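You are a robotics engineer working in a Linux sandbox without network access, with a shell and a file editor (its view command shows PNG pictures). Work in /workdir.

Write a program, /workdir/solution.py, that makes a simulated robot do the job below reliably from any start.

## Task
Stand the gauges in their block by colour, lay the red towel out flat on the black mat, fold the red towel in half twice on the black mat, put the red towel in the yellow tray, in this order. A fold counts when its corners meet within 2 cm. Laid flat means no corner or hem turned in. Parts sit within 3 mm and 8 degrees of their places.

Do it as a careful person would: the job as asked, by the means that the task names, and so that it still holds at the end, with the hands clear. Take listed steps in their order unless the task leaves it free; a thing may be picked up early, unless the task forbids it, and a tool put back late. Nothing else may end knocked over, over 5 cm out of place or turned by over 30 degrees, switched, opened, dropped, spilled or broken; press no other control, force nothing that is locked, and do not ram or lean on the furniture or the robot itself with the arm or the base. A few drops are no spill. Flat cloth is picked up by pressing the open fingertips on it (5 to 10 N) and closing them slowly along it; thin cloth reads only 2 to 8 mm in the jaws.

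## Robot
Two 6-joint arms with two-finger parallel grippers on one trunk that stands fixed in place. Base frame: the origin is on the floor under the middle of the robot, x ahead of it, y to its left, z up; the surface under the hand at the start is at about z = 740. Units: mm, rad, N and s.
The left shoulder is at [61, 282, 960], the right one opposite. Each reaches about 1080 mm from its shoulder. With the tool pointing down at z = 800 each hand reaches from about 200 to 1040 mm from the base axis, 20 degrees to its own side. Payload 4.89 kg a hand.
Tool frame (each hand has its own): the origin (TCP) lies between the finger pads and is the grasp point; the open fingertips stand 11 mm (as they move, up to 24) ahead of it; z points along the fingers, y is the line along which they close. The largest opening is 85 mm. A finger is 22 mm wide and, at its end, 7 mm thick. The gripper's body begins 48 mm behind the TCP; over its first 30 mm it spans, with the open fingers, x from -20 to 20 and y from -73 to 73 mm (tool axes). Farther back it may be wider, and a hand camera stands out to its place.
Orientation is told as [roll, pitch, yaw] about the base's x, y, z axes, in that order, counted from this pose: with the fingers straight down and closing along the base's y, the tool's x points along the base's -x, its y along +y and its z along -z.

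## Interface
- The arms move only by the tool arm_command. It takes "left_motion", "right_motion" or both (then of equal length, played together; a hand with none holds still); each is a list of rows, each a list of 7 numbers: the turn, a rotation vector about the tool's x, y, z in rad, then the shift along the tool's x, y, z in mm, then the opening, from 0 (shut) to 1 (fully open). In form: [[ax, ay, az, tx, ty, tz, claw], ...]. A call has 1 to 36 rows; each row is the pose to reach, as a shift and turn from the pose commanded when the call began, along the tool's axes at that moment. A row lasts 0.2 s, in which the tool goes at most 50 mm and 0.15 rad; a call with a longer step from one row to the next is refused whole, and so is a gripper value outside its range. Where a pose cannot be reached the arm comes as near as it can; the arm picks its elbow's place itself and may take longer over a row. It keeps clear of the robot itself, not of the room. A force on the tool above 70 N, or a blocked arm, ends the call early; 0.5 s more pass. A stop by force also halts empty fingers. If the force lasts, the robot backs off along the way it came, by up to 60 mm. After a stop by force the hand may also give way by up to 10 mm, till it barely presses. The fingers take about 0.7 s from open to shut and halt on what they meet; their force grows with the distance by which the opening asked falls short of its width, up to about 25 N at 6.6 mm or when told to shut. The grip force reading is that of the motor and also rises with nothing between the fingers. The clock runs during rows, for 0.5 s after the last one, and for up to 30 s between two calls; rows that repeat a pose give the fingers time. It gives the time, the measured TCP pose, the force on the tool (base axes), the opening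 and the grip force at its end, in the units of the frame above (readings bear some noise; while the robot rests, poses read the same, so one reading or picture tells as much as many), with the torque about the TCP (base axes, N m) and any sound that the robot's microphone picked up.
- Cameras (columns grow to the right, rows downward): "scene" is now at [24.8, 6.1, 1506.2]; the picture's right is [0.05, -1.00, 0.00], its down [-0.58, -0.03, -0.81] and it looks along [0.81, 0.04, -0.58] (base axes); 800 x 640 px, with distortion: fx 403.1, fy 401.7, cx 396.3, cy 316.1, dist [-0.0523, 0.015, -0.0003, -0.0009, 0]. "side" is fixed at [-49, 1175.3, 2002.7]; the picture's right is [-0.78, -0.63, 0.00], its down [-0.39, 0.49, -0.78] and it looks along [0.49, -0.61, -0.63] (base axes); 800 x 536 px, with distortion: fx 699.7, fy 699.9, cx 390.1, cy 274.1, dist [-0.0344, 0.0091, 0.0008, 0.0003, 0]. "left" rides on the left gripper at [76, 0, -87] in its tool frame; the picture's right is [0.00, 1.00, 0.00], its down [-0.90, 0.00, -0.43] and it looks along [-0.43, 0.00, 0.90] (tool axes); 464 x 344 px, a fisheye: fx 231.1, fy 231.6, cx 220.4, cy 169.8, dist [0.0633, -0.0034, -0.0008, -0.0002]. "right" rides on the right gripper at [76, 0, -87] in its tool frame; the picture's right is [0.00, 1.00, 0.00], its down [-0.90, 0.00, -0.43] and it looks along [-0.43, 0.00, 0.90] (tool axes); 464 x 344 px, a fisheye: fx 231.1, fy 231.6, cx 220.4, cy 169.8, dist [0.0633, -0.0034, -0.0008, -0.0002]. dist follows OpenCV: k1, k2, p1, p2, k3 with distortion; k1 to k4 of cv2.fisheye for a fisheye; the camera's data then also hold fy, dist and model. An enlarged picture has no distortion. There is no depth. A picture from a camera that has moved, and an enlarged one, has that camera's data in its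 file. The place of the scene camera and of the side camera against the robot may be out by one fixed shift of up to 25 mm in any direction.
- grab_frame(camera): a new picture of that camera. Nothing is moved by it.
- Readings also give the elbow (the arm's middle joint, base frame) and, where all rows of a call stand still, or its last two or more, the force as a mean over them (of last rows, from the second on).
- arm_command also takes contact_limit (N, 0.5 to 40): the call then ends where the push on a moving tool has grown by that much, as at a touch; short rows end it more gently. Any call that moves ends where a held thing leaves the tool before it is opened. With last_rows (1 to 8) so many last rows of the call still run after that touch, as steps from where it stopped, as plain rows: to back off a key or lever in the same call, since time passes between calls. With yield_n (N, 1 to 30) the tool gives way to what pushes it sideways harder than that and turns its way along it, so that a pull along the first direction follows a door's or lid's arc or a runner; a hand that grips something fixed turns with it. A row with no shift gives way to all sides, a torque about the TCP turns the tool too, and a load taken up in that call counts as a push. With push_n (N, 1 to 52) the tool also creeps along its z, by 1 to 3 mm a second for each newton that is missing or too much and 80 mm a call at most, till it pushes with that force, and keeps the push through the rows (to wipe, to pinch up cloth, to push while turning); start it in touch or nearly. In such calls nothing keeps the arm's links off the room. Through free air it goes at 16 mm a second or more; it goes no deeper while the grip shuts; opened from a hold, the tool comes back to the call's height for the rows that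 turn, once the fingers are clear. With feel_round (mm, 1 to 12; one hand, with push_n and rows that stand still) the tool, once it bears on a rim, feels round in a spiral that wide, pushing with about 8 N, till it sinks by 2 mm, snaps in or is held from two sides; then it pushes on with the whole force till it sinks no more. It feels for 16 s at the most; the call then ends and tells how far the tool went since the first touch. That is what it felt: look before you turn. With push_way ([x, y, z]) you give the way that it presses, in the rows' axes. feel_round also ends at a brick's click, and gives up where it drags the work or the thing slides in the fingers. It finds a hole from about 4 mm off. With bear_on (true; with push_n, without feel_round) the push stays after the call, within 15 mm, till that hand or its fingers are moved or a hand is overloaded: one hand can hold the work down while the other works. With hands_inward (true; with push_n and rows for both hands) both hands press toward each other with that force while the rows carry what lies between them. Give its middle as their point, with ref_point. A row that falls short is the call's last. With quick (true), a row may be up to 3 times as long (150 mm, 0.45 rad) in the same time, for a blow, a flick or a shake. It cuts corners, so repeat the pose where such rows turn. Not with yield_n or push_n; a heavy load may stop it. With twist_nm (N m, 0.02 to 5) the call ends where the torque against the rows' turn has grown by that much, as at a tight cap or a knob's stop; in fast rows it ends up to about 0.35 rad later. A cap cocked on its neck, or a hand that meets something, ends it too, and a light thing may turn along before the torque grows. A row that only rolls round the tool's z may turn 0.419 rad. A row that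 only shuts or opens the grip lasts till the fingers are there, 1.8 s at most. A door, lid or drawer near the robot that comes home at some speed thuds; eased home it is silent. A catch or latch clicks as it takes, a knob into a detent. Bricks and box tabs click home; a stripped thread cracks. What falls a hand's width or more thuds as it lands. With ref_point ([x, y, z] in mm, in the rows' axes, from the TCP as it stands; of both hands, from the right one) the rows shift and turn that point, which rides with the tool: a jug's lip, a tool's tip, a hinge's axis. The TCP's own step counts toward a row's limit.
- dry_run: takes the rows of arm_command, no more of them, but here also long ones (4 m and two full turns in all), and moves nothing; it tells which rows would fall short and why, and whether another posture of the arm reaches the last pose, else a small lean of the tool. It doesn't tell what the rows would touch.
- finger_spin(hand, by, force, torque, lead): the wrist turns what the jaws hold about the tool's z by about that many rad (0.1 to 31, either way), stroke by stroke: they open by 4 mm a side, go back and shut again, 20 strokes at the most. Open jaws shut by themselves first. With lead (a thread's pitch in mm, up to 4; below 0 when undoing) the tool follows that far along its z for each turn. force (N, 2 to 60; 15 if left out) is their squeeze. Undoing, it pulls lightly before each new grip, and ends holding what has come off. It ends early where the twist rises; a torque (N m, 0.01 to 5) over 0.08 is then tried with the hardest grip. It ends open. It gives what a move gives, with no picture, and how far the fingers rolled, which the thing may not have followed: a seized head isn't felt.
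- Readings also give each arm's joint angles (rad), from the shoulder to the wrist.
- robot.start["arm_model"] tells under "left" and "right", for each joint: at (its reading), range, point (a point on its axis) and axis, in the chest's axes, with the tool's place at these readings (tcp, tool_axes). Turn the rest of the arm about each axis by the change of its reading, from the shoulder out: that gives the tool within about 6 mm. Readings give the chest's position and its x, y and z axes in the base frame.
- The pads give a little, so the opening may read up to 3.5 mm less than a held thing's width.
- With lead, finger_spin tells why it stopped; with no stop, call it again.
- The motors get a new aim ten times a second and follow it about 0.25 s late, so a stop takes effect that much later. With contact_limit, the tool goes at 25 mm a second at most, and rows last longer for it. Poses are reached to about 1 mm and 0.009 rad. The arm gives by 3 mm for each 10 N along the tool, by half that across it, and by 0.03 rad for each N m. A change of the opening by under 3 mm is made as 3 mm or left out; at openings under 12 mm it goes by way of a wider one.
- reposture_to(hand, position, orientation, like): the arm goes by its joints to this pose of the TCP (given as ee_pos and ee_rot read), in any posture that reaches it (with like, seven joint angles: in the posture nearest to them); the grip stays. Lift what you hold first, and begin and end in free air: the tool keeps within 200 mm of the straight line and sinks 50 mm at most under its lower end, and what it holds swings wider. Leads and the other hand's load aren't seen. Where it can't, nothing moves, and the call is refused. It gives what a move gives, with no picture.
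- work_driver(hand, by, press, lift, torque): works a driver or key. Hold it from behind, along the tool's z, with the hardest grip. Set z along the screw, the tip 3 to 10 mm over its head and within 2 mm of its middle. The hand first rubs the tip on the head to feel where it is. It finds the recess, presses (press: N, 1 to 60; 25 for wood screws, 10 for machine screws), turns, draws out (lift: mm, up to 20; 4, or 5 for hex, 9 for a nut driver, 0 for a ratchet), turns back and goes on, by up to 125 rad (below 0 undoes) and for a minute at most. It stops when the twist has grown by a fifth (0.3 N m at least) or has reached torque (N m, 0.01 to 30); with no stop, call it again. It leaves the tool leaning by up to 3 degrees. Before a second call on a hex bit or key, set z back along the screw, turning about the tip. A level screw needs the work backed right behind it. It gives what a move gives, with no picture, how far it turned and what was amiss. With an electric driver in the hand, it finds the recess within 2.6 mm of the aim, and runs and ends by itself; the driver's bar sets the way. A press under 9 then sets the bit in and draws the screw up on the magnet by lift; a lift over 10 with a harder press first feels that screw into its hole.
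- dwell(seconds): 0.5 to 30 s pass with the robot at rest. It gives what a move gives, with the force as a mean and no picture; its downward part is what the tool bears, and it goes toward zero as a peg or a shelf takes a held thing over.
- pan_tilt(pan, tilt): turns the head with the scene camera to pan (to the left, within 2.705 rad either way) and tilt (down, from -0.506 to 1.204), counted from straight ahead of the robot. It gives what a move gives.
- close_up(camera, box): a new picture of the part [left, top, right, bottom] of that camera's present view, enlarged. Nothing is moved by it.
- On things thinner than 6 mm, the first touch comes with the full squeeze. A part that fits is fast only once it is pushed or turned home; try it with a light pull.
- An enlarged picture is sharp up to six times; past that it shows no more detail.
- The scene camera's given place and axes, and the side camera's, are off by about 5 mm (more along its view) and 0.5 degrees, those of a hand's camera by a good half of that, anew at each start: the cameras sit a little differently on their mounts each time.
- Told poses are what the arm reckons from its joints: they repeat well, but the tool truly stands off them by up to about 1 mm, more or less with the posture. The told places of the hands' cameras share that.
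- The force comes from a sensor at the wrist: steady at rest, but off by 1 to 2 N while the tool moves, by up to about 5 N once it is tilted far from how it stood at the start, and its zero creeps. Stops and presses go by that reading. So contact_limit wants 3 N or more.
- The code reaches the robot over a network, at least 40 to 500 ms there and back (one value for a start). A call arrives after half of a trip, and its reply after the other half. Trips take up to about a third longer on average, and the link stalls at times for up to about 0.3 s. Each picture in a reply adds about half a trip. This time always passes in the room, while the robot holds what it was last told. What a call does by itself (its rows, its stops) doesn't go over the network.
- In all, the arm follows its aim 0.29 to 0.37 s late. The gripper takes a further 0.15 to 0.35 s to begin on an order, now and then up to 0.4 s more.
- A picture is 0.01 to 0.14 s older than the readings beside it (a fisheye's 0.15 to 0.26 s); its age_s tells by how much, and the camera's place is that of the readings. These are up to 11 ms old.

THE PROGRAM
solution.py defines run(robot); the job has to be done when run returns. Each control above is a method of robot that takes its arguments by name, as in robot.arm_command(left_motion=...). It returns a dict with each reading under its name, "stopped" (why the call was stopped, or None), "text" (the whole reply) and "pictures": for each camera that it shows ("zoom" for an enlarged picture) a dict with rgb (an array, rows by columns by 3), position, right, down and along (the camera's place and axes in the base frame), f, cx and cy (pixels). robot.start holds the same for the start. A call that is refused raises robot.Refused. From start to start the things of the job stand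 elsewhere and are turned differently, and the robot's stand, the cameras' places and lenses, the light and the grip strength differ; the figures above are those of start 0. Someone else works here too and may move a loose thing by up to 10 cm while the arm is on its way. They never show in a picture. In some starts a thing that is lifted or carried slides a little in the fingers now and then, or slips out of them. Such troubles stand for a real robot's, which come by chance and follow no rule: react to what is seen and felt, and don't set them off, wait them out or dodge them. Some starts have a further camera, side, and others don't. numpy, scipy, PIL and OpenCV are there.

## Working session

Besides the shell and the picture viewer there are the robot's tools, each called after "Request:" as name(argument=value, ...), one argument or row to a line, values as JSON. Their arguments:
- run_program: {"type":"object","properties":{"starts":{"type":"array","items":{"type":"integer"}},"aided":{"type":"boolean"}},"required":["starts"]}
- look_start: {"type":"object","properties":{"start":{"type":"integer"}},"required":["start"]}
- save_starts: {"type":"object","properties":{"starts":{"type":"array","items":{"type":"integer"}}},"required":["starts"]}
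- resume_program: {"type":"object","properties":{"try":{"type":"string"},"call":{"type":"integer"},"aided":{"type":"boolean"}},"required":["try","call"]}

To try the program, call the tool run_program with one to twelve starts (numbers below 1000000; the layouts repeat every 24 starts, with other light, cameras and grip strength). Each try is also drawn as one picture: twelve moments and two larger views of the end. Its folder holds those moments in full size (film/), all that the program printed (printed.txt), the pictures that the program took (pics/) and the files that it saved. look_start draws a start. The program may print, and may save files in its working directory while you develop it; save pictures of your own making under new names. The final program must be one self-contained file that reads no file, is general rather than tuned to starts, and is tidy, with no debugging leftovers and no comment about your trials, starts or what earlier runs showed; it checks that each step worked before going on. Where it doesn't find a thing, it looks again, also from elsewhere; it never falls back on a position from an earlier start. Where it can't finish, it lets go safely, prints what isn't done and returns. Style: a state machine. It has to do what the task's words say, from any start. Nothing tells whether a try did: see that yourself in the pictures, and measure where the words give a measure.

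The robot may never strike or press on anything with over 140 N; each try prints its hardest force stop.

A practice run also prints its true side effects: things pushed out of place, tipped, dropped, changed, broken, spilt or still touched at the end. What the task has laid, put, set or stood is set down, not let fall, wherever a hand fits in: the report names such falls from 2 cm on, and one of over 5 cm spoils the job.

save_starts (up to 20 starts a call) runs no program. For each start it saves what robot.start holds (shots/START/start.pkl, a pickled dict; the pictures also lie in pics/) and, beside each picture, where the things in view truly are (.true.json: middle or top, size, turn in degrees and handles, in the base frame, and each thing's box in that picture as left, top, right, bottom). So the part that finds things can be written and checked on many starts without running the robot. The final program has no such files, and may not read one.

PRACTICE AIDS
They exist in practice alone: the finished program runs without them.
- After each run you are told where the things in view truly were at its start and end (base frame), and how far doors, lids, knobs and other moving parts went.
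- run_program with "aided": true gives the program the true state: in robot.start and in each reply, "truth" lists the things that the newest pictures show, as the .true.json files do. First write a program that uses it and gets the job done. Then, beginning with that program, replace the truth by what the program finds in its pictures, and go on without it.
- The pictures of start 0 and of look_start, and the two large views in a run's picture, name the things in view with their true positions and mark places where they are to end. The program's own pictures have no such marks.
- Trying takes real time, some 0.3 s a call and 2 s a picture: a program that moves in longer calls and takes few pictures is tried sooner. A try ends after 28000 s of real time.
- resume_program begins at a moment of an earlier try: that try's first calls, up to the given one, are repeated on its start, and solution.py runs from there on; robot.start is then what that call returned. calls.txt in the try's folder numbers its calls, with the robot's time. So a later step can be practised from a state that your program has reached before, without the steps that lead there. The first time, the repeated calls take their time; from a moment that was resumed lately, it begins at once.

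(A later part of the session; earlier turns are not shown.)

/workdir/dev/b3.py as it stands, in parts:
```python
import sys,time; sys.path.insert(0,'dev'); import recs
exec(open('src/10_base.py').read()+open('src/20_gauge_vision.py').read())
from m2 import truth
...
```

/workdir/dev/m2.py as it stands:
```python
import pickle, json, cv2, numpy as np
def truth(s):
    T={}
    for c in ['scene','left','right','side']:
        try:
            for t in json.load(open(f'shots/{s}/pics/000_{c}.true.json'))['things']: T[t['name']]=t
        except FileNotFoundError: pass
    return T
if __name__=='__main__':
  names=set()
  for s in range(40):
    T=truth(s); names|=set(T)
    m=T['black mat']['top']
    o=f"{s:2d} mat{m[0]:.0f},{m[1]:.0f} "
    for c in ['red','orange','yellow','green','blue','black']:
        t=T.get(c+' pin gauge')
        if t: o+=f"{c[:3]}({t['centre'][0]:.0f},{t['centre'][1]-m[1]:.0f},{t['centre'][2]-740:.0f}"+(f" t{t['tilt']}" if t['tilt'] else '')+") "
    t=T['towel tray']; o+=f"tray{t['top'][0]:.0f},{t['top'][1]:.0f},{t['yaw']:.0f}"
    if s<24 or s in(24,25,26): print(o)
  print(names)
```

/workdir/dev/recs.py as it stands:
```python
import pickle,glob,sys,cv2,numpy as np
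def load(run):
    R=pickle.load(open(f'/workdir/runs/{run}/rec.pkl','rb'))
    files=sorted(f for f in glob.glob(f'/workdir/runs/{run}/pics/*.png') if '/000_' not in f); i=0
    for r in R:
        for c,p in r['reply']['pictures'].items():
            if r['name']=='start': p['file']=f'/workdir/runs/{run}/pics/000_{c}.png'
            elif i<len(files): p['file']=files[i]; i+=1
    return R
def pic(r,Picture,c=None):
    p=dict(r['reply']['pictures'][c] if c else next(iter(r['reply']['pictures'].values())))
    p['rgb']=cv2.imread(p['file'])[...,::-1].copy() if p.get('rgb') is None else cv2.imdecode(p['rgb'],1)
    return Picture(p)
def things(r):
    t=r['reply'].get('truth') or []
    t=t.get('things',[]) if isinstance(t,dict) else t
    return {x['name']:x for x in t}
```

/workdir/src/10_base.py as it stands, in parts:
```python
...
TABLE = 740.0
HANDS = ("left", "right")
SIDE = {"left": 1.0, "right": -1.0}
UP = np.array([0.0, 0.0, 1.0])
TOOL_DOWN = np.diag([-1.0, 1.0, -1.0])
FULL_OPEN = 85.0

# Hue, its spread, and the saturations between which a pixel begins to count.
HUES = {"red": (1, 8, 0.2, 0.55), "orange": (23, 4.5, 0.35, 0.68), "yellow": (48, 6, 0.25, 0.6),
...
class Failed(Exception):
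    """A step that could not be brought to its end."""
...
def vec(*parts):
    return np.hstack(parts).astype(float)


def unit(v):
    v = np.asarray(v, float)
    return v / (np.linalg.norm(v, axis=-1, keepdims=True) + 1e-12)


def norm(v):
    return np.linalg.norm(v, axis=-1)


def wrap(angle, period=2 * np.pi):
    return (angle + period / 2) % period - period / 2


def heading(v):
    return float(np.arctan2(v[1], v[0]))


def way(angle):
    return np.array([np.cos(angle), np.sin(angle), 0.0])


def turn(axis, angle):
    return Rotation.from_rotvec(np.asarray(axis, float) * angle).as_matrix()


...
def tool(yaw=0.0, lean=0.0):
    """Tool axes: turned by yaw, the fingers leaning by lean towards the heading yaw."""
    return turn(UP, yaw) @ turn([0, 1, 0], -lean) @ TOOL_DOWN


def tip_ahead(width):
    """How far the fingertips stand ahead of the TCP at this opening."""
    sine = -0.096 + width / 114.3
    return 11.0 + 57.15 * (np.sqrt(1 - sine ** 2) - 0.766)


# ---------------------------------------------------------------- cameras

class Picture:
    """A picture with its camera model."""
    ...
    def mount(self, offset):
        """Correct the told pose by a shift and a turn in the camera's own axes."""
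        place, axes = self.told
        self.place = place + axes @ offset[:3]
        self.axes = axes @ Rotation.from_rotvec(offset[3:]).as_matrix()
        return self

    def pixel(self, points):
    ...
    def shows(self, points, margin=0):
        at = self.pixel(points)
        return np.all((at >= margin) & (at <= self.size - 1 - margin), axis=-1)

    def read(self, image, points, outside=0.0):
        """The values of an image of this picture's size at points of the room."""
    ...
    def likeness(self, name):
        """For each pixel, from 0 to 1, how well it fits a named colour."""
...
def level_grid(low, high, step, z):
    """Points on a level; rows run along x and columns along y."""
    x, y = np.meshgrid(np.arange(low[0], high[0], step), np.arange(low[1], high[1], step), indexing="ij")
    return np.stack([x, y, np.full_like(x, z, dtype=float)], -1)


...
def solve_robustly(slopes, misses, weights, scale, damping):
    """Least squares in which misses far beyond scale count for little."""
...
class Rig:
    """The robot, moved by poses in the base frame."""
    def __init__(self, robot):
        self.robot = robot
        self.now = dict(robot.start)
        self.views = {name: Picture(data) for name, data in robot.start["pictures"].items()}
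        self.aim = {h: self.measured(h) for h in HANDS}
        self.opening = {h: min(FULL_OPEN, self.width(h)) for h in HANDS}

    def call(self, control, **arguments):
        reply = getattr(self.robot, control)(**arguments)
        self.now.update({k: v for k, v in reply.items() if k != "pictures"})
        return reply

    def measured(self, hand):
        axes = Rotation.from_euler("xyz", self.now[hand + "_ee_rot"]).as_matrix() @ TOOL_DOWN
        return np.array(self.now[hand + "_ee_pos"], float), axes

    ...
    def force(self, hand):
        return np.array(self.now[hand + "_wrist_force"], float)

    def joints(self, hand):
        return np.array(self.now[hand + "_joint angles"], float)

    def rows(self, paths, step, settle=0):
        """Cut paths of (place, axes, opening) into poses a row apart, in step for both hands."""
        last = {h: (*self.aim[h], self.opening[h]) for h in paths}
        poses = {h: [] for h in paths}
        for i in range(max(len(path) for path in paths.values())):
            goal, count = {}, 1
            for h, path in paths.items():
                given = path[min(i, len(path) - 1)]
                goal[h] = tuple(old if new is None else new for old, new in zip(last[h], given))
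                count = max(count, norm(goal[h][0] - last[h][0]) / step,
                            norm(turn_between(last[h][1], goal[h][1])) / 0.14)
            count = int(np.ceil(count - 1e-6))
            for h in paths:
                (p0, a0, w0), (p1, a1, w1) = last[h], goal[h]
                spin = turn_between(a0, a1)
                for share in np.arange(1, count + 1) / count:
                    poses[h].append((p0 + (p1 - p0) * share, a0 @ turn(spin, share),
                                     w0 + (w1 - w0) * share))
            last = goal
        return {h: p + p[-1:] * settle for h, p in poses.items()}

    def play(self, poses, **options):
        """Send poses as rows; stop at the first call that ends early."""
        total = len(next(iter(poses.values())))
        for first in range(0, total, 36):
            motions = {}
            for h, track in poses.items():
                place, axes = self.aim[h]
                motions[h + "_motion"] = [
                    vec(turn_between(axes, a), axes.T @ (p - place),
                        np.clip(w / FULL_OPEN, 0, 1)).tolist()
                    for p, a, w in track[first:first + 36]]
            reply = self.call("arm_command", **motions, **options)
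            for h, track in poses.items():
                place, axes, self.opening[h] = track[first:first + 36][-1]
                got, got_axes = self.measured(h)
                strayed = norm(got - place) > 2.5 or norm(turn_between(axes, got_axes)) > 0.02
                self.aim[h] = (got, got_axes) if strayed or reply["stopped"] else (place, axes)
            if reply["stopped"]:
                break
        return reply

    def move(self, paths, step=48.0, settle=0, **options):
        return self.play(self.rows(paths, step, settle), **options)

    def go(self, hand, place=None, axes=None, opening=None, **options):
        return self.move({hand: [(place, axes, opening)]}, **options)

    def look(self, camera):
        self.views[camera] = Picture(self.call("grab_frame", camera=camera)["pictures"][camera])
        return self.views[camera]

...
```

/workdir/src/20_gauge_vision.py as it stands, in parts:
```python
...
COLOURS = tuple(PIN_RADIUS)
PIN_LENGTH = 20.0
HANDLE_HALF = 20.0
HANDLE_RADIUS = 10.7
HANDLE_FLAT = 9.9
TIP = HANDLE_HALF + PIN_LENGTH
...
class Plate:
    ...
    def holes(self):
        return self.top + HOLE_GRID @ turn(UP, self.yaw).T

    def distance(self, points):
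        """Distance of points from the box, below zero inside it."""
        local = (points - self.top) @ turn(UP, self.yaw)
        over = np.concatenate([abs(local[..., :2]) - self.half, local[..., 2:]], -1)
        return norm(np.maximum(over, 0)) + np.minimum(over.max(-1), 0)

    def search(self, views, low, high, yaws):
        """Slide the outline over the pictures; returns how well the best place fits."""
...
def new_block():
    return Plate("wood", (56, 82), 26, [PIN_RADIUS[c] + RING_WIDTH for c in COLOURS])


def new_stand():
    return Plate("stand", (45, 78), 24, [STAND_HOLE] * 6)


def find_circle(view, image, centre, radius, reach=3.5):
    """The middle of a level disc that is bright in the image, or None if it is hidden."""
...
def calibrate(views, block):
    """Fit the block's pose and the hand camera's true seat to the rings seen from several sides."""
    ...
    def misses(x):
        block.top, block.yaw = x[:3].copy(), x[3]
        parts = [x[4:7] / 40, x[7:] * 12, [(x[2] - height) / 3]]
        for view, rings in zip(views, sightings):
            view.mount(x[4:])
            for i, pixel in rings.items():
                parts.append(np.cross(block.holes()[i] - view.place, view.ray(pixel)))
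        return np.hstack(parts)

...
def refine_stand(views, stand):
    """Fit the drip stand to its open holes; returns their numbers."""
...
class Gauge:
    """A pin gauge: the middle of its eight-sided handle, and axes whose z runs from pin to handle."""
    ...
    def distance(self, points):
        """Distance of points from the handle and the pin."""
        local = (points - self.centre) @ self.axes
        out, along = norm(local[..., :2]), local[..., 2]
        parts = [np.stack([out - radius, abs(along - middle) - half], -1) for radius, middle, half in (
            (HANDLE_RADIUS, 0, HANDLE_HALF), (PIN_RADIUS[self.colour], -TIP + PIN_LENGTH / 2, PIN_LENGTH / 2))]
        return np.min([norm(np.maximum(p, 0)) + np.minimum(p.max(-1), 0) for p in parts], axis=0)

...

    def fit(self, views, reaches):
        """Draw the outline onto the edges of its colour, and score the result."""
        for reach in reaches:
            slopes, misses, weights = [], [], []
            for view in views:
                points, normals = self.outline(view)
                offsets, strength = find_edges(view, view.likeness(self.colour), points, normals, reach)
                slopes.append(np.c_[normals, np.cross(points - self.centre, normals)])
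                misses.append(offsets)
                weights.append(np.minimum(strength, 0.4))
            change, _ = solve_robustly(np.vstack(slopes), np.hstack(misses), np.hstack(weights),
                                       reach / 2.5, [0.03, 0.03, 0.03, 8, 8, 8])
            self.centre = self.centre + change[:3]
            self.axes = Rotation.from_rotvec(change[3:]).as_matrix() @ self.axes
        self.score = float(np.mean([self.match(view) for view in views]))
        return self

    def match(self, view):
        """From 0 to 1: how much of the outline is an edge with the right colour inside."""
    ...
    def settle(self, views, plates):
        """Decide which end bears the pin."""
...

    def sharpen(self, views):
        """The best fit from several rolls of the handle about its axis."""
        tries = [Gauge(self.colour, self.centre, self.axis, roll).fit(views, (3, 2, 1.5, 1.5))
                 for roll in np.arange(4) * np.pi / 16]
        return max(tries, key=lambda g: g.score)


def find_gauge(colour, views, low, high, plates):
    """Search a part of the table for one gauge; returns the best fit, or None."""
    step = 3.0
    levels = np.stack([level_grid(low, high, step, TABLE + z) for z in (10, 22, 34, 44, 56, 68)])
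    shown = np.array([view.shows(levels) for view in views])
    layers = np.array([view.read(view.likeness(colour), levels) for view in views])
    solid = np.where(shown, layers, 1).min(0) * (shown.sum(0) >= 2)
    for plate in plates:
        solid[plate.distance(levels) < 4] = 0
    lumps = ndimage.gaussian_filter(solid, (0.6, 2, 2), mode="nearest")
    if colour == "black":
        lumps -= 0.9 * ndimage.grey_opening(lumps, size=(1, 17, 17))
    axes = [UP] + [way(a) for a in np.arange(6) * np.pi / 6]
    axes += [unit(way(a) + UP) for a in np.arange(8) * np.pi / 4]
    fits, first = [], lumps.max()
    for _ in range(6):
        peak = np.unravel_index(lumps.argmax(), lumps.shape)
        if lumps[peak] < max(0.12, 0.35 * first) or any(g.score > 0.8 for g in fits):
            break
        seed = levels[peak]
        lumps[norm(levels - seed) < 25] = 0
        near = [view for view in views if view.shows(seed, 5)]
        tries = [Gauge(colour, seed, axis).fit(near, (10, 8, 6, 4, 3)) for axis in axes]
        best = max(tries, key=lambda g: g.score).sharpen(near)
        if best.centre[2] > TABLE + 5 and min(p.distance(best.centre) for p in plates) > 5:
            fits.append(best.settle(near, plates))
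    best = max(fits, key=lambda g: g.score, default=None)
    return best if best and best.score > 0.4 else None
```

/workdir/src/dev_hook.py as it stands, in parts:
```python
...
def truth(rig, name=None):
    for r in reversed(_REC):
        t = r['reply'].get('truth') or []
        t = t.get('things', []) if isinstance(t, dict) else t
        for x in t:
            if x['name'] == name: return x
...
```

```bash
cd /workdir
python3 - <<'E'
s=open('src/10_base.py').read()
s=s.replace('''def tip_ahead(width):''','''def split(axes):
    """Tool axes as a yaw and a swing (a rotation vector) away from straight down."""
    pivot = np.cross(-UP, axes[:, 2])
    swing = unit(pivot) * np.arctan2(norm(pivot), -axes[2, 2])
    return heading(-(turn(swing, -1) @ axes)[:, 0]), swing


def tip_ahead(width):''')
s=s.replace('''# ---------------------------------------------------------------- cameras
''','''def arm_posture(hand, place, axes):
    """The arm's heading, the reach that it has to spare (mm), and the places of its wrist joints."""
    base = vec(60, 420 * SIDE[hand], 960)
    wrist = place - 242 * axes[:, 2]
    out = (wrist - base)[:2]
    bearing = heading(out) + np.arcsin(np.clip(134 * SIDE[hand] / norm(out), -1, 1))
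    across = way(bearing + np.pi / 2)
    link = unit(np.cross(axes[:, 2], across))
    joint = wrist - 100 * link
    stretch = np.hypot((joint - base) @ way(bearing), joint[2] - base[2])
    roll = np.arctan2(link @ axes[:, 1], -link @ axes[:, 0])
    spare = min(816 - stretch, stretch - 200, (3.03 - abs(roll)) * 300, (0.92 - abs(axes[:, 2] @ across)) * 500)
    return bearing, spare, np.array([wrist, joint, joint + across * SIDE[hand] * 127])


def spare_reach(hand, place, axes):
    return arm_posture(hand, place, axes)[1]


def hand_points(width):
    """Points on the skin of the gripper and its camera, in the tool frame."""
    tip, inner, points = tip_ahead(width), width / 2, []
    for back in (0, 5, 10, 15, 20, 26, 32, 38, 46, 54, 62):
        outer = np.interp(back, (0, 18, 38, 66), (inner + 7.5, inner + 9, inner + 16, 70))
        half = np.interp(back, (20, 38, 54), (11, 14, 20))
        for y in np.linspace(inner, outer, 2 + int((outer - inner) / 14)):
            points += [(x, y * s, tip - back) for x in np.linspace(-half, half, 5) for s in (1, -1)]
    points += [(x, y, z) for x in (-20, 0, 20) for y in np.linspace(-73, 73, 13) for z in (-48, -63, -78)]
    points += [way(a) * 43 + UP * z for a in np.arange(16) * np.pi / 8 for z in range(-80, -200, -20)]
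    points += [CAMERA + (x, y, z) for x in (-36, -18, 0, 20) for y in (-20, 0, 20) for z in (-24, -8, 10)]
    return np.array(points, float)


# ---------------------------------------------------------------- cameras
''')
s=s.replace('''FULL_OPEN = 85.0
''','''FULL_OPEN = 85.0
CAMERA = np.array([76.0, 0.0, -87.0])
''',1)
a=s.index('    def rows(self'); b=s.index('    def play(self')
s=s[:a]+'''    def rows(self, paths, step, settle=0):
        """Cut paths of (place, axes, opening) into poses a row apart, in step for both hands."""
        last = {h: (*self.aim[h], self.opening[h]) for h in paths}
        poses = {h: [] for h in paths}
        for i in range(max(len(path) for path in paths.values())):
            goal, turns, count = {}, {}, 1
            for h, path in paths.items():
                given = path[min(i, len(path) - 1)]
                goal[h] = tuple(old if new is None else new for old, new in zip(last[h], given))
                turns[h] = []
                for place, axes, _ in (last[h], goal[h]):
                    yaw, swing = split(axes)
                    bearing = arm_posture(h, place, axes)[0]
                    turns[h].append(vec(bearing + wrap(yaw - bearing), swing))
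                change = turns[h][1] - turns[h][0]
                count = max(count, norm(goal[h][0] - last[h][0]) / step,
                            (abs(change[0]) + norm(change[1:])) / 0.145)
            count = int(np.ceil(count - 1e-6))
            for h in paths:
                (p0, _, w0), (p1, _, w1), (t0, t1) = last[h], goal[h], turns[h]
                for share in np.arange(1, count + 1) / count:
                    t = t0 + (t1 - t0) * share
                    poses[h].append((p0 + (p1 - p0) * share, turn(t[1:], 1) @ tool(t[0]),
                                     w0 + (w1 - w0) * share))
            last = goal
        return {h: p + p[-1:] * settle for h, p in poses.items()}

'''+s[b:]
a=s.index('    def look(self')
s=s[:a]+'''    def trim(self, hand, place, axes):
        """Come to a pose as exactly as the readings tell."""
        self.go(hand, place, axes, step=15, settle=2)
        if norm(self.measured(hand)[0] - place) > 0.4:
            self.aim[hand] = self.measured(hand)
            self.go(hand, place, axes, step=15, settle=2)

    def travel(self, hand, place, axes, opening=None, height=890.0, settle=1):
        """Go to a pose by way of a safe height."""
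        here = self.aim[hand][0]
        path = []
        if here[2] < height - 1:
            path += [(vec(here[:2], height), None, None)] * 2
        path.append((vec(place[:2], max(place[2], height)), axes, opening))
        if place[2] < height - 1:
            path += [HOLD, HOLD, (place, axes, opening)]
        return self.move({hand: path}, settle=settle)

    def squeeze(self, hand, opening, rows=5):
        return self.move({hand: [(None, None, opening)]}, settle=rows)

    def develop(self, camera, data):
        view = Picture(data).mount(self.seat[camera])
        view.white = self.white[camera]
        return view

    def look(self, camera):
        self.views[camera] = self.develop(camera, self.call("grab_frame", camera=camera)["pictures"][camera])
        return self.views[camera]

    def zoom(self, camera, points, margin=4):
        """An enlarged picture of these points of the room."""
        lens = self.views[camera]
        if camera in HANDS:
            place, axes = self.measured(camera)
            lens.told = (place + axes @ CAMERA, axes @ CAMERA_AXES)
            lens.mount(self.seat[camera])
        at = lens.pixel(points)
        low = np.clip(at.min(0) - margin, 0, lens.size - 41)
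        high = np.clip(at.max(0) + margin, low + 40, lens.size - 1)
        box = [int(b) for b in vec(low, high)]
        return self.develop(camera, self.call("close_up", camera=camera, box=box)["pictures"]["zoom"])

    def balance(self, camera, view, low, high):
        """Take the bare table top in this picture as grey."""
        grid = level_grid(low, high, 6, TABLE).reshape(-1, 3)
        colours = view.read(view.rgb, grid[view.shows(grid)]).astype(float)
        colours = colours[colours.min(1) > 0.72 * colours.max(1)]
        if len(colours) > 50:
            bright = colours.sum(1)
            self.white[camera] = np.median(colours[bright > 0.75 * np.percentile(bright, 85)], axis=0)
        view.white, view.maps = self.white[camera], {}


def viewpoint(target, distance, yaw=0.0, slant=0.0):
    """The tool pose from which its camera sees the target, clear of the fingers, at this slant."""
    axes = tool(yaw, slant - 0.2)
    sight = turn(UP, yaw) @ vec(np.sin(slant), 0, -np.cos(slant))
    return target - sight * distance - axes @ CAMERA, axes


def box_around(centre, half):
    return np.array([centre + np.array([x, y, z]) * half for x in (-1, 1) for y in (-1, 1) for z in (-1, 1)])
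'''
s=s.replace('''        self.aim = {h: self.measured(h) for h in HANDS}
''','''        self.seat = {name: np.zeros(6) for name in self.views}
        self.white = {name: np.full(3, 140.0) for name in self.views}
        self.aim = {h: self.measured(h) for h in HANDS}
''')
s=s.replace('''CAMERA = np.array([76.0, 0.0, -87.0])
''','''CAMERA = np.array([76.0, 0.0, -87.0])
CAMERA_AXES = np.array([[0.0, -0.902, -0.4317], [1.0, 0.0, 0.0], [0.0, -0.4317, 0.902]])
HOLD = (None, None, None)
''')
open('src/10_base.py','w').write(s)

s=open('src/20_gauge_vision.py').read()
s=s.replace('HANDLE_RADIUS = 10.7\nHANDLE_FLAT = 9.9','HANDLE_RADIUS = 10.5\nHANDLE_FLAT = 9.7')
s=s.replace('(56, 82), 26,','(56, 82), 28,')
s=s.replace('[(x[2] - height) / 3]]','[(x[2] - height) / 1.5]]')
s=s.replace('''    def fit(self, views, reaches):
        """Draw the outline onto the edges of its colour, and score the result."""
''','''    def fit(self, views, reaches, damping=(0.03, 0.03, 0.03, 8, 8, 8)):
        """Draw the outline onto the edges of its colour, and score the result."""
''').replace('''            change, _ = solve_robustly(np.vstack(slopes), np.hstack(misses), np.hstack(weights),
                                       reach / 2.5, [0.03, 0.03, 0.03, 8, 8, 8])
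''','''            change, _ = solve_robustly(np.vstack(slopes), np.hstack(misses), np.hstack(weights),
                                       reach / 2.5, damping)
''')
a=s.index('    def sharpen(self'); b=s.index('def find_gauge')
s=s[:a]+'''    def sharpen(self, views):
        """The best fit from several rolls of the handle about its axis."""
        tries = [Gauge(self.colour, self.centre, self.axis, roll).fit(views, (3, 2, 1.5, 1.5))
                 for roll in np.arange(4) * np.pi / 16]
        return max(tries, key=lambda g: g.score)

    def rest(self, views, plates):
        """A gauge that stands or lies has a known tilt and height: fit only what is left."""
        under = [p.top[2] for p in plates if p.distance(vec(self.centre[:2], TABLE)) < 0]
        floor = under[0] if under else TABLE
        if self.tilt < 0.25:
            axis, height = UP, floor + (HANDLE_HALF if under else TIP)
            rolls = np.arange(4) * np.pi / 16
        elif abs(self.tilt - np.pi / 2) < 0.3:
            axis, height = way(heading(self.axis)), floor + HANDLE_FLAT + 0.3
            rolls = [0.0]
        else:
            return self
        if abs(self.centre[2] - height) > 8:
            return self
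        tries = [Gauge(self.colour, vec(self.centre[:2], height), axis, roll)
                 .fit(views, (4, 3, 2, 1.5, 1.5), (0.03, 0.03, 1e6, 1e8, 1e8, 8)) for roll in rolls]
        return max(tries, key=lambda g: g.score)


'''+s[b:]
s=s.replace("fits.append(best.settle(near, plates))","fits.append(best.settle(near, plates).rest(near, plates))")
open('src/20_gauge_vision.py','w').write(s)
E
cat > src/30_gauge_work.py <<'E'


# ---------------------------------------------------------------- working with the gauges

class Retry(Exception):
    """Something was not as expected: look again and choose anew."""


class Grasp:
    """A way to take a gauge: the tool's pose and opening, and how the gauge then sits in the tool."""

    def __init__(self, gauge, place, axes, opening, endwise=False):
        self.place, self.axes, self.opening, self.endwise = place, axes, opening, endwise
        self.colour = gauge.colour
        self.centre = axes.T @ (gauge.centre - place)
        self.axis = axes.T @ gauge.axis
        self.exit = unit(UP - axes[:, 2]) if gauge.tilt > 0.1 else UP

    def upright_at(self, tip, yaw):
        """The tool's pose that holds the gauge upright with the end of its pin at tip."""
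        axes = tool(yaw, np.arctan2(-self.axis[0], -self.axis[2]))
        return tip + UP * TIP - axes @ self.centre, axes


class GaugeWork:
    """Brings the six gauges into the block with the left hand."""

    hand = "left"

    def __init__(self, rig):
        self.rig = rig
        self.block, self.stand = new_block(), None
        self.gauges, self.open_holes = {}, set()
        self.attempts = dict.fromkeys(COLOURS, 0)

    @property
    def plates(self):
        return [self.block] + [self.stand] * (self.stand is not None)

    def hole(self, colour):
        return self.block.holes()[COLOURS.index(colour)]

    def seated(self, colour):
        gauge = self.gauges.get(colour)
        if gauge is None or gauge.tilt > 0.14:
            return False
        off = gauge.centre - UP * HANDLE_HALF - self.hole(colour)
        return norm(off[:2]) < 4 and abs(off[2]) < 3

    # -- looking

    def view(self, target, half, distance, yaw=0.0, slant=0.0):
        """A close picture of a box around the target; the camera slants as the arm's reach needs."""
        for slant in slant + np.arange(8) * 0.1:
            place, axes = viewpoint(target, distance, yaw, slant)
            if spare_reach(self.hand, place, axes) > 8:
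                break
        self.rig.travel(self.hand, place, axes, FULL_OPEN, height=min(890.0, max(place[2], 860.0)), settle=2)
        return self.rig.zoom(self.hand, box_around(target, half))

    def overview(self, shift=0.0):
        middle = vec(self.block.top[0] - 135, self.block.top[1] + 20, TABLE + 15)
        views = []
        for side in (-1, 1):
            place, axes = viewpoint(middle + (shift, side * 85, 0), 390, 0.0, 0.12)
            self.rig.travel(self.hand, place, axes, FULL_OPEN, settle=2)
            views.append(self.rig.zoom(self.hand, box_around(middle, np.array([190, 190, 0]))))
        return views, middle[:2] - (215, 220), middle[:2] + (215, 220)

    def find_block(self, scene):
        """Find the block from the head, then measure it and the hand camera from close by."""
        rig, block = self.rig, self.block
        if block.search([scene], (620, -100), (1000, 700), np.arange(-6, 6) * np.pi / 12) < 0.25:
            raise Failed("the gauge block is not in sight")
        views, low, high = self.overview()
        rig.balance(self.hand, views[0], low, high)
        rig.balance(self.hand, views[1], low, high)
        block.search(views[:1], block.top[:2] - 60, block.top[:2] + 60, np.arange(-18, 18) * np.pi / 36)
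        rim = np.array([way(a) for a in np.arange(12) * np.pi / 6])

        def ring_match(yaw):
            block.yaw = yaw
            return sum(views[0].read(views[0].likeness(c), hole + rim * (radius - 1.5)).mean()
                       for c, hole, radius in zip(COLOURS, block.holes(), block.radii))
        block.yaw = max((block.yaw, wrap(block.yaw + np.pi)), key=ring_match)
        close = [self.view(block.top, np.array([48, 72, 0]), 220, yaw, slant)
                 for yaw, slant in ((1.2, 0.3), (0, 0.75), (0, 0.2), (-1.2, 0.3))]
        rig.seat[self.hand], spread = calibrate(views + close, block)
        log('block', block.top, block.yaw * 1000, 'seat', rig.seat[self.hand] * [1, 1, 1, 57, 57, 57], spread)

    def survey(self):
        """Find the stand and all gauges; what is missing is looked for from other places."""
        self.gauges, views = {}, []
        for shift in (0.0, 70.0, -90.0):
            views, low, high = self.overview(shift)
            self.find_stand(views, low + 60, high - 60)
            wide = 90 * (shift != 0)
            for colour in COLOURS:
                if colour not in self.gauges:
                    gauge = find_gauge(colour, views, low - wide, high + wide, self.plates)
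                    if gauge:
                        self.gauges[colour] = gauge
                    log('survey', colour, *describe(self.rig, gauge))
            if len(self.gauges) == len(COLOURS):
                break

    def find_stand(self, views, low, high):
        stand = new_stand()
        fit = stand.search(views, low, high, np.arange(-18, 18) * np.pi / 36)
        self.open_holes = refine_stand(views, stand) if fit > 0.35 else set()
        self.stand = stand if fit > 0.35 else None
        log('stand', fit, stand.top, stand.yaw, self.open_holes)

    def locate(self, colour, views, near):
        gauge = find_gauge(colour, views, near[:2] - 40, near[:2] + 40, self.plates)
        log('locate', colour, *describe(self.rig, gauge))
        if gauge is None:
            raise Retry(f"the {colour} gauge is no longer where it was")
        self.gauges[colour] = gauge
        return gauge

    # -- planning

    def clearance(self, points, ignore=None):
        """How far points stay from the things on the table, and from the card behind the block."""
        low = points[points[:, 2] < TABLE + 110]
        things = self.plates + [g for c, g in self.gauges.items() if c != ignore]
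        gaps = [thing.distance(low).min() for thing in things] if len(low) else []
        return min(gaps + [self.block.top[0] + 125 - points[:, 0].min() * 0 - points[:, 0].max(), 30.0])

    def room(self, place, axes, opening, exit_way, ignore, load=None):
        """The clearance of the hand at a pose and on its way out; below zero if it cannot be there."""
        away = place + exit_way * 60
        spare = min(spare_reach(self.hand, p, axes) for p in (place, away, vec(away[:2], 890)))
        if spare < 8:
            return spare - 58
        points = hand_points(opening) @ axes.T + place
        if min(points[:, 2].min() - 0.5, arm_posture(self.hand, place, axes)[2][:, 2].min() - 75) < TABLE:
            return -40.0
        if load is not None:
            points = np.vstack([points, load])
        return self.clearance(np.vstack([points + exit_way * d for d in (0, 8, 18, 35)]), ignore)

    def upright_grasps(self, gauge):
        flat = heading(gauge.axes[:, 0])
        for yaw in wrap(flat + np.arange(8) * np.pi / 4):
            for lean in (0.17, 0.0):
                axes = tool(yaw, lean)
                place = gauge.centre - UP * 1.5 - axes[:, 2] * tip_ahead(20)
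                place -= way(yaw) * (-10 * np.tan(lean))
                for opening in (40.0, 30.0):
                    yield Grasp(gauge, place, axes, opening), 1.2 * abs(yaw) + 3 * (lean == 0) + (opening < 40)

    def tilted_grasps(self, gauge):
        """Grasps across the handle from which a turn of the hand brings the gauge upright."""
        for side in (1, -1):
            yaw = wrap(heading(gauge.axis * side))
            for final in np.radians((10, 25, 38, 50, 60, 68)):
                for final in (final, -final):
                    lean = final - side * gauge.tilt
                    if abs(lean) > 0.95 or final * side < -0.2:
                        continue
                    axes = tool(yaw, lean)
                    for along, opening in ((4, 36.0), (9, 36.0), (4, 28.0), (9, 28.0)):
                        place = self.reach_down(gauge.centre + gauge.axis * along, gauge, axes)
                        yield Grasp(gauge, place, axes, opening), (
                            4 * abs(abs(final) - min(0.87, gauge.tilt / 2)) + (opening < 36) + (along > 4))

    def reach_down(self, spot, gauge, axes, width=20.0):
        """The tool's place that has the pads at this spot, as deep as the ground lets the fingertips go."""
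        under = [p.top[2] for p in self.plates if p.distance(vec(gauge.centre[:2], TABLE)) < 0]
        place = spot - axes[:, 2] * (tip_ahead(width) - 11)
        lowest = place[2] + axes[2, 2] * tip_ahead(width) - 11 * abs(axes[2, 0])
        return place + UP * max(0.0, (under[0] if under else TABLE) + 2.6 - lowest)

    def shifting_grasps(self, gauge):
        """Grasps from straight above, across or end to end, that serve to lay a gauge down elsewhere."""
        for quarter in range(4):
            axes = tool(wrap(heading(gauge.axis) + quarter * np.pi / 2))
            if quarter % 2 == 0:
                for along, opening in ((0, 36.0), (0, 27.0), (10, 27.0), (-10, 27.0)):
                    place = self.reach_down(gauge.centre + gauge.axis * along, gauge, axes)
                    yield Grasp(gauge, place, axes, opening), abs(along) / 10 + (opening < 36)
            elif abs(gauge.axis[2]) < 0.2:
                for aside in (0, 3, -3, 6, -6):
                    for opening in (74.0, 68.0):
                        spot = gauge.centre - gauge.axis * PIN_LENGTH / 2 + axes[:, 0] * aside
                        place = self.reach_down(spot, gauge, axes, 58.0)
                        yield Grasp(gauge, place, axes, opening, True), 2 + abs(aside) / 4 + (opening < 74) / 2

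    def best_grasp(self, gauge, candidates, usable=lambda grasp: True):
        """The grasp with the most room for the least cost, and its room."""
        rated = []
        for grasp, cost in candidates:
            room = self.room(grasp.place, grasp.axes, grasp.opening, grasp.exit, gauge.colour)
            rated.append((min(room, 7.0) * 1.5 - cost, room, grasp))
        rated.sort(key=lambda r: -r[0])
        return next(((grasp, room) for _, room, grasp in rated[:12] if usable(grasp)), (None, -50.0))

    def best_yaw(self, grasp, hole):
        """The hand's yaw for standing the held gauge in a hole, and the room that it leaves."""
        handle = hole + UP * (HANDLE_HALF + 1) + Gauge.CORNERS * [1, 1, 0.99]
        best = (-np.inf, 0.0, -50.0)
        for yaw in sorted(np.arange(-7, 8) * np.pi / 8, key=abs):
            if 7.0 - abs(yaw) <= best[0]:
                break
            place, axes = grasp.upright_at(hole - UP * PIN_LENGTH, yaw)
            room = self.room(place, axes, 32.0, UP, grasp.colour, handle + UP * 7)
            best = max(best, (min(room, 7.0) - abs(yaw), yaw, room))
        return best[1:]

    def best_rest(self, grasp):
        """An open hole of the drip stand and a yaw for standing the held gauge there, with the room."""
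        options = []
        for i in self.open_holes:
            hole = self.stand.holes()[i]
            others = [g.distance(hole + UP * 20) for c, g in self.gauges.items() if c != grasp.colour]
            if min(others, default=99) > 20:
                yaw, room = self.best_yaw(grasp, hole)
                options.append((min(room, 7.0) - abs(yaw) - hole[0] / 100, i, yaw, room))
        return max(options)[1:] if options else (None, 0.0, -50.0)

    def plan(self, gauge):
        """What to do with a gauge next: (kind of move, grasp, room)."""
        if gauge.tilt < 0.1:
            hole = self.hole(gauge.colour)
            grasp, room = self.best_grasp(gauge, self.upright_grasps(gauge),
                                          lambda g: self.best_yaw(g, hole)[1] > 1.5)
            return "seat", grasp, room
        grasp, room = self.best_grasp(gauge, self.tilted_grasps(gauge), lambda g: self.best_rest(g)[2] > 3)
        if room > 2:
            return "raise", grasp, room
        other, other_room = self.best_grasp(gauge, self.shifting_grasps(gauge))
        return ("shift", other, other_room - 3) if other_room > room else ("raise", grasp, room - 3)

    def choose(self):
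        """The gauge to handle next: leaning ones, then standing ones, then lying ones, given room."""
        def rank(gauge):
            kind = 0 if 0.1 < gauge.tilt < 1.2 else 1 if gauge.tilt <= 0.1 else 2
            return self.attempts[gauge.colour] // 4, kind, -self.hole(gauge.colour)[0]
        waiting = sorted((g for c, g in self.gauges.items() if not self.seated(c) and self.attempts[c] < 10),
                         key=rank)
        rooms = []
        for gauge in waiting:
            kind, grasp, room = self.plan(gauge)
            log('choose', gauge.colour, kind, room)
            if room > 2:
                return gauge
            rooms.append(room if grasp else -np.inf)
        return waiting[int(np.argmax(rooms))] if rooms and max(rooms) > -12 else None

    # -- handling

    def holds(self):
        return self.rig.width(self.hand) > 13

    def carry(self, place, axes):
        self.rig.travel(self.hand, place, axes, settle=2)
        if not self.holds():
            raise Retry("the gauge has slipped from the fingers")
        if norm(self.rig.measured(self.hand)[0] - place) > 4:
            self.rig.travel(self.hand, place, axes, settle=2)

    def pick(self, gauge):
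        """Measure the gauge from close by and take it; returns the kind of move and the grasp."""
        rig, hand, colour = self.rig, self.hand, gauge.colour
        self.attempts[colour] += 1
        half = np.array([42, 42, 25])
        kind, grasp, _ = self.plan(gauge)
        yaw = np.clip(split(grasp.axes)[0], -1.6, 1.6) if grasp else 0.0
        views = [self.view(gauge.centre, half, 225, yaw, 0.0)]
        if kind != "seat":
            side = wrap(heading(gauge.axis) + np.pi / 2, np.pi)
            views.append(self.view(gauge.centre, half, 260, side, 0.6))
            gauge = self.locate(colour, views, gauge.centre)
            kind, grasp, _ = self.plan(gauge)
        if grasp is None:
            raise Retry(f"there is no room to take the {colour} gauge")
        rig.travel(hand, grasp.place + grasp.exit * 55, grasp.axes, grasp.opening, settle=3)
        views.append(rig.zoom(hand, box_around(gauge.centre, half * 0.8)))
        before, gauge = gauge, self.locate(colour, views, gauge.centre)
        if norm(gauge.centre - before.centre) > 8 or gauge.match(views[-1]) < 0.25:
            raise Retry(f"the {colour} gauge has moved")
        place = grasp.place + (gauge.centre - before.centre) * [1, 1, kind != "seat" and gauge.tilt < 1.2]
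        if kind == "seat":
            place[2] += gauge.centre[2] - before.centre[2]
        axes = grasp.axes
        log('pick', colour, kind, place, np.degrees(split(axes)[0]), np.degrees(norm(split(axes)[1])), grasp.opening)
        rig.trim(hand, place + grasp.exit * (32 if kind == "seat" else 25), axes)
        if rig.go(hand, place, step=5, contact_limit=5)["stopped"]:
            short = (rig.measured(hand)[0] - place) @ grasp.exit
            log('stopped short', short, rig.force(hand))
            rig.go(hand, rig.aim[hand][0] + grasp.exit * (1.5 if short < 4 else 45), step=15)
            if short >= 4:
                raise Retry(f"the fingers met something on their way to the {colour} gauge")
        rig.move({hand: [(None, None, w) for w in np.linspace(grasp.opening, 54 if grasp.endwise else 15, 6)[1:]]
                  + [(None, None, 0.0)]}, settle=3)
        held = Grasp(gauge, *rig.measured(hand), grasp.opening, grasp.endwise)
        width = rig.width(hand)
        log('gripped', width, rig.now['left_grasp_force'], rig.force(hand), held.centre, held.axis)
        if not (54 < width < 63 if grasp.endwise else 15 < width < 23):
            self.release(grasp.opening, grasp.exit)
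            raise Retry(f"the fingers did not close on the {colour} gauge")
        held.centre[1] *= grasp.endwise
        del self.gauges[colour]
        rig.go(hand, rig.aim[hand][0] + grasp.exit * 32, step=12)
        return kind, held

    def release(self, opening, exit_way=UP):
        rig, hand = self.rig, self.hand
        rig.squeeze(hand, opening, 4)
        rig.go(hand, rig.aim[hand][0] + exit_way * 45, step=15)

    def insert(self, held, hole, yaw, slack):
        """Lower the pin into a hole until the handle bears; feel for the hole if the pin meets the rim."""
        rig, hand = self.rig, self.hand
        rim, axes = held.upright_at(hole, yaw)
        down = (axes.T @ -UP).tolist()

        def depth():
            return rim[2] - rig.measured(hand)[0][2]

        rig.trim(hand, rim + UP * 4, axes)
        stopped = rig.go(hand, rim - UP * 6, step=1.5, contact_limit=4)["stopped"]
        log('enter', depth(), rig.force(hand), stopped and stopped[:40])
        if stopped and depth() < 5 and self.holds():
            reply = rig.move({hand: [HOLD] * 3}, push_n=8, feel_round=4 + slack, push_way=down)
            rig.aim[hand] = rig.measured(hand)
            log('felt', depth(), rig.measured(hand)[0] - rim, rig.force(hand), reply['text'][-300:].replace('\n', '|'))
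        for limit in (6, 12):
            if 3 < depth() < PIN_LENGTH - 1.5 and self.holds():
                rig.go(hand, vec(rig.aim[hand][0][:2], rim[2] - PIN_LENGTH - 4), step=3, contact_limit=limit)
                log('down', depth(), rig.force(hand))
        return depth()

    def seat(self, held):
        rig, hand, colour = self.rig, self.hand, held.colour
        hole = self.hole(colour)
        yaw, _ = self.best_yaw(held, hole)
        self.carry(*held.upright_at(hole + UP * 16, yaw))
        view = rig.zoom(hand, box_around(hole + UP * 22, np.array([28, 28, 30])))
        i = COLOURS.index(colour)
        ring = find_circle(view, view.likeness(colour), hole, self.block.radii[i])
        log('ring', None if ring is None else ring - hole, 'truth', *describe(rig, None, colour))
        if ring is not None:
            hole = ring
        depth = self.insert(held, hole, yaw, 0)
        self.finish(held, hole, depth)

    def finish(self, held, hole, depth):
        """Let go of a gauge that is in its hole; lay down one that is not."""
        if not self.holds():
            raise Retry("the gauge has slipped from the fingers")
        if depth < 9:
            self.rig.go(self.hand, self.rig.aim[self.hand][0] + UP * 25, step=10)
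            self.shift(held)
            raise Retry(f"the {held.colour} gauge did not go into its hole")
        self.release(32.0)
        self.gauges[held.colour] = Gauge(held.colour, hole + UP * HANDLE_HALF, UP)
        log('placed', *describe(self.rig, self.gauges[held.colour]))

    def raise_up(self, held):
        i, yaw, _ = self.best_rest(held)
        if i is None:
            return self.seat(held)
        hole = self.stand.holes()[i]
        self.carry(*held.upright_at(hole + UP * 16, yaw))
        self.rig.zoom(self.hand, box_around(hole + UP * 22, np.array([28, 28, 30])))
        self.finish(held, hole, self.insert(held, hole, yaw, 2))

    def shift(self, held):
        """Lay or stand the held gauge on a free part of the table, as it sits in the fingers."""
        rig, hand = self.rig, self.hand
        spots = level_grid(self.block.top[:2] - (265, 90), self.block.top[:2] + (-225, 130), 15, TABLE + 10)
        ring = np.array([way(a) * r for a in np.arange(8) * np.pi / 4 for r in (20, 45)])
        spot = max(spots.reshape(-1, 3), key=lambda s: self.clearance(s + ring) - norm(s - spots.mean((0, 1))) / 50)
        if held.endwise:
            axes = tool()
        elif abs(held.axis[2]) > 0.8:
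            axes = held.upright_at(spot, 0.0)[1]
        else:
            axes = tool(np.pi / 2, np.arctan2(held.axis[2] * np.sign(held.axis[0]), abs(held.axis[0])))
        axis = axes @ held.axis
        centre = vec(spot[:2], TABLE + max(HANDLE_FLAT, TIP * abs(axis[2])))
        place = centre - axes @ held.centre
        self.carry(place + UP * 14, axes)
        rig.go(hand, place - UP * 8, step=2.5, contact_limit=3.5)
        rig.go(hand, rig.aim[hand][0] + UP * 0.8)
        self.release(76.0 if held.endwise else 36.0)
        self.gauges[held.colour] = Gauge(held.colour, centre, axis)

    def handle(self, gauge):
        kind, held = self.pick(gauge)
        {"seat": self.seat, "raise": self.raise_up, "shift": self.shift}[kind](held)
E
cat >> src/dev_hook.py <<'E'
def describe(rig, g, colour=None):
    t = truth(rig, (colour or (g.colour if g else '')) + ' pin gauge')
    out = [] if g is None else [g.centre, 'tilt', float(np.degrees(g.tilt)), 'head', float(np.degrees(heading(g.axis))), 'score', float(g.score)]
    if t: out += ['| true', (g.centre - g.axis * 10 - t['centre']) if g else np.array(t['centre']), t['tilt']]
    return out or [None]
E
cat > src/x3.py <<'E'
def run(robot):
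    rig=Rig(robot)
    rig.move({'left':[(vec(480,620,1050),tool(),85)],'right':[(vec(480,-560,1050),tool(),85)]})
    rig.call('pan_tilt',pan=0.05,tilt=0.72); sc=rig.look('scene')
    rig.balance('scene',sc,(620,-500),(1050,550))
    w=GaugeWork(rig); w.find_block(sc); w.survey()
    for i in range(30):
        g=w.choose()
        if g is None: break
        try: w.handle(g)
        except Retry as e:
            log('RETRY',e); w.survey()
    w.survey()
    print('seated',[c for c in COLOURS if w.seated(c)],w.attempts)
E
cat src/10_base.py src/20_gauge_vision.py src/30_gauge_work.py src/x3.py src/dev_hook.py > solution.py
cat > dev/p1.py <<'E'
import sys,time; sys.path.insert(0,'dev'); import recs
exec(open('solution.py').read())
from m2 import truth as tr
log=lambda *a: None
np.set_printoptions(precision=1,suppress=True,linewidth=200)
d=_pickle.load(open('shots/0/start.pkl','rb'))
print(arm_posture('left',np.array(d['left_ee_pos']),tool()), arm_posture('right',vec(736,-122,1244),tool())[1])
for s in [0,1,3,4,6,11,13,16,17,18,21,22]:
    R=recs.load(f'005_start{s}'); P=[recs.pic(r,Picture) for r in R[1:] if r['reply']['pictures']]
    T=tr(s); my=T['black mat']['top'][1]
    class Rb: start=_pickle.load(open(f'shots/{s}/start.pkl','rb'))
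    rig=Rig(Rb); w=GaugeWork(rig); rig.balance('scene',P[0],(620,-500),(1050,550))
    sc=w.block.search([P[0]], (620, -100), (1000, 700), np.arange(-6, 6) * np.pi / 12); print(s,round(sc,2),w.block.top-[920,my+340,0],round(w.block.yaw,2),end=' ')
    w.block.top=vec(920,my+340,768); w.block.yaw=0
    rig.balance('left',P[3],(600,my+200),(950,my+550))
    for q in P[2:]: q.white=rig.white['left']
    w.find_stand([P[3]],(700,my+250),(850,my+450)); k=8
    for c in COLOURS:
        tt=T[c+' pin gauge']; cc=np.array(tt['centre'])
        if tt['tilt']>5 or c=='black': w.gauges[c]=find_gauge(c,P[k:k+2],cc[:2]-45,cc[:2]+45,w.plates); k+=2
        else: w.gauges[c]=Gauge(c,cc+UP*10,UP)
    t=time.time()
    for i in range(14):
        g=w.choose()
        if g is None: break
        kind,gr,room=w.plan(g); print(f'{g.colour}:{kind}{"E" if gr.endwise else ""}({room:.0f},y{np.degrees(split(gr.axes)[0]):.0f})',end=' ')
        if kind=='seat': w.gauges[g.colour]=Gauge(g.colour,w.hole(g.colour)+UP*20,UP)
        elif kind=='raise': j,yaw,r=w.best_rest(gr); print(f'[h{j} y{np.degrees(yaw):.0f} l{np.degrees(np.arctan2(-gr.axis[0],-gr.axis[2])):.0f} r{r:.0f}]',end=' '); w.gauges[g.colour]=Gauge(g.colour,w.stand.holes()[j]+UP*20,UP)
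        else: w.gauges[g.colour]=Gauge(g.colour,vec(670,my+400,750),way(np.pi/2))
    print(sum(w.seated(c) for c in COLOURS),f'{time.time()-t:.0f}s')
E
python3 dev/p1.py
```

```text
(np.float64(0.009600166743749222), np.float64(259.0407390864194), array([[ 612.7,  291.3, 1286.2],
       [ 512.7,  290.3, 1286.2],
       [ 511.5,  417.3, 1286.2]])) -2.044623614780903
0 0.58 [  6.   23.5 768. ] 0.0 yellow:seat(28,y-0) green:seat(30,y-0) blue:seat(30,y-0) black:seat(18,y9) red:raise(30,y1) [h5 y-45 l-50 r8] red:seat(18,y-0) orange:raise(9,y-86) [h5 y0 l50 r8] orange:seat(18,y-0) 6 1s
1 0.55 [  1.5  24.  768. ] 0.0 black:shift(7,y-1) orange:seat(14,y-0) yellow:seat(30,y-0) green:seat(10,y45) blue:seat(30,y-0) red:shift(16,y-39) red:shift(5,y90) red:shift(5,y90) red:shift(5,y90) red:shift(5,y90) red:shift(5,y90) red:shift(5,y90) red:shift(5,y90) red:shift(5,y90) 4 3s
3 0.56 [-31.5 -33.  768. ] 0.0 red:seat(18,y-0) yellow:seat(30,y-0) green:seat(10,y-0) blue:seat(30,y-0) black:seat(14,y-0) orange:raise(30,y-89) [h5 y0 l50 r8] orange:seat(18,y-0) 6 1s
4 0.6 [-28.5 -19.5 768. ] 0.0 orange:seat(18,y-0) green:seat(8,y-0) blue:seat(30,y-0) black:seat(18,y1) red:raise(19,y102) [h5 y0 l50 r8] red:seat(18,y-0) yellow:raise(30,y-99) [h5 y0 l50 r8] yellow:seat(18,y-0) 6 1s
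6 0.6 [-13.5 -17.  768. ] 0.0 yellow:seat(24,y-0) green:seat(30,y-0) blue:seat(24,y-0) black:seat(18,y16) red:raise(30,y-95) [h3 y0 l50 r8] red:seat(18,y-0) orange:raise(30,y-83) [h3 y0 l50 r8] orange:seat(18,y-0) 6 1s
11 0.57 [-19.5  -7.5 768. ] 0.0 orange:seat(14,y-0) green:seat(24,y-0) blue:seat(30,y-0) black:seat(14,y-12) red:raise(30,y88) [h3 y0 l50 r8] red:seat(18,y-0) yellow:raise(30,y-136) [h3 y0 l50 r8] yellow:seat(18,y-0) 6 1s
13 0.59 [-18. -15. 768.] 0.0 orange:seat(14,y-0) yellow:seat(14,y-0) green:seat(18,y-0) black:seat(13,y-9) red:raise(18,y111) [h3 y0 l50 r8] red:seat(18,y-0) blue:raise(30,y4) [h3 y-45 l-50 r8] blue:seat(18,y-0) 6 1s
16 0.51 [-12.  -27.5 768. ] 0.0 green:raise(5,y8) [h3 y0 l38 r8] black:raise(7,y-2) [h4 y0 l25 r8] yellow:seat(17,y-0) green:seat(10,y-0) blue:seat(30,y-0) black:seat(18,y-0) red:raise(30,y-94) [h3 y0 l50 r8] red:seat(18,y-0) orange:shiftE(0,y165) orange:raise(30,y90) [h3 y0 l50 r8] orange:seat(18,y-0) 6 2s
17 0.56 [ -9. -14. 768.] 0.0 black:raise(8,y-4) [h5 y0 l38 r8] orange:seat(14,y-0) yellow:seat(30,y-0) green:seat(10,y-0) blue:seat(25,y-0) black:seat(18,y-0) red:raise(30,y151) [h5 y0 l50 r8] red:seat(18,y-0) 6 1s
18 0.52 [ 16.5   3.5 768. ] 0.0 orange:seat(14,y-0) yellow:seat(30,y-0) green:seat(30,y-0) blue:seat(30,y-0) black:seat(18,y9) red:raise(15,y88) [h5 y0 l50 r8] red:seat(18,y-0) 6 1s
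21 0.61 [-34.5   1.5 768. ] 0.0 orange:seat(19,y-0) yellow:seat(14,y-0) green:seat(18,y-0) blue:seat(25,y-0) red:raise(30,y9) [h3 y-45 l-50 r8] red:seat(18,y-0) black:raise(2,y75) [h3 y0 l50 r8] black:seat(18,y-0) 6 1s
22 0.5 [ -6.  -5. 768.] 0.0 orange:seat(11,y-0) yellow:seat(24,y-0) green:seat(8,y-0) blue:seat(17,y-0) black:seat(18,y21) red:raise(20,y106) [h3 y0 l50 r8] red:seat(18,y-0) 6 1s
```

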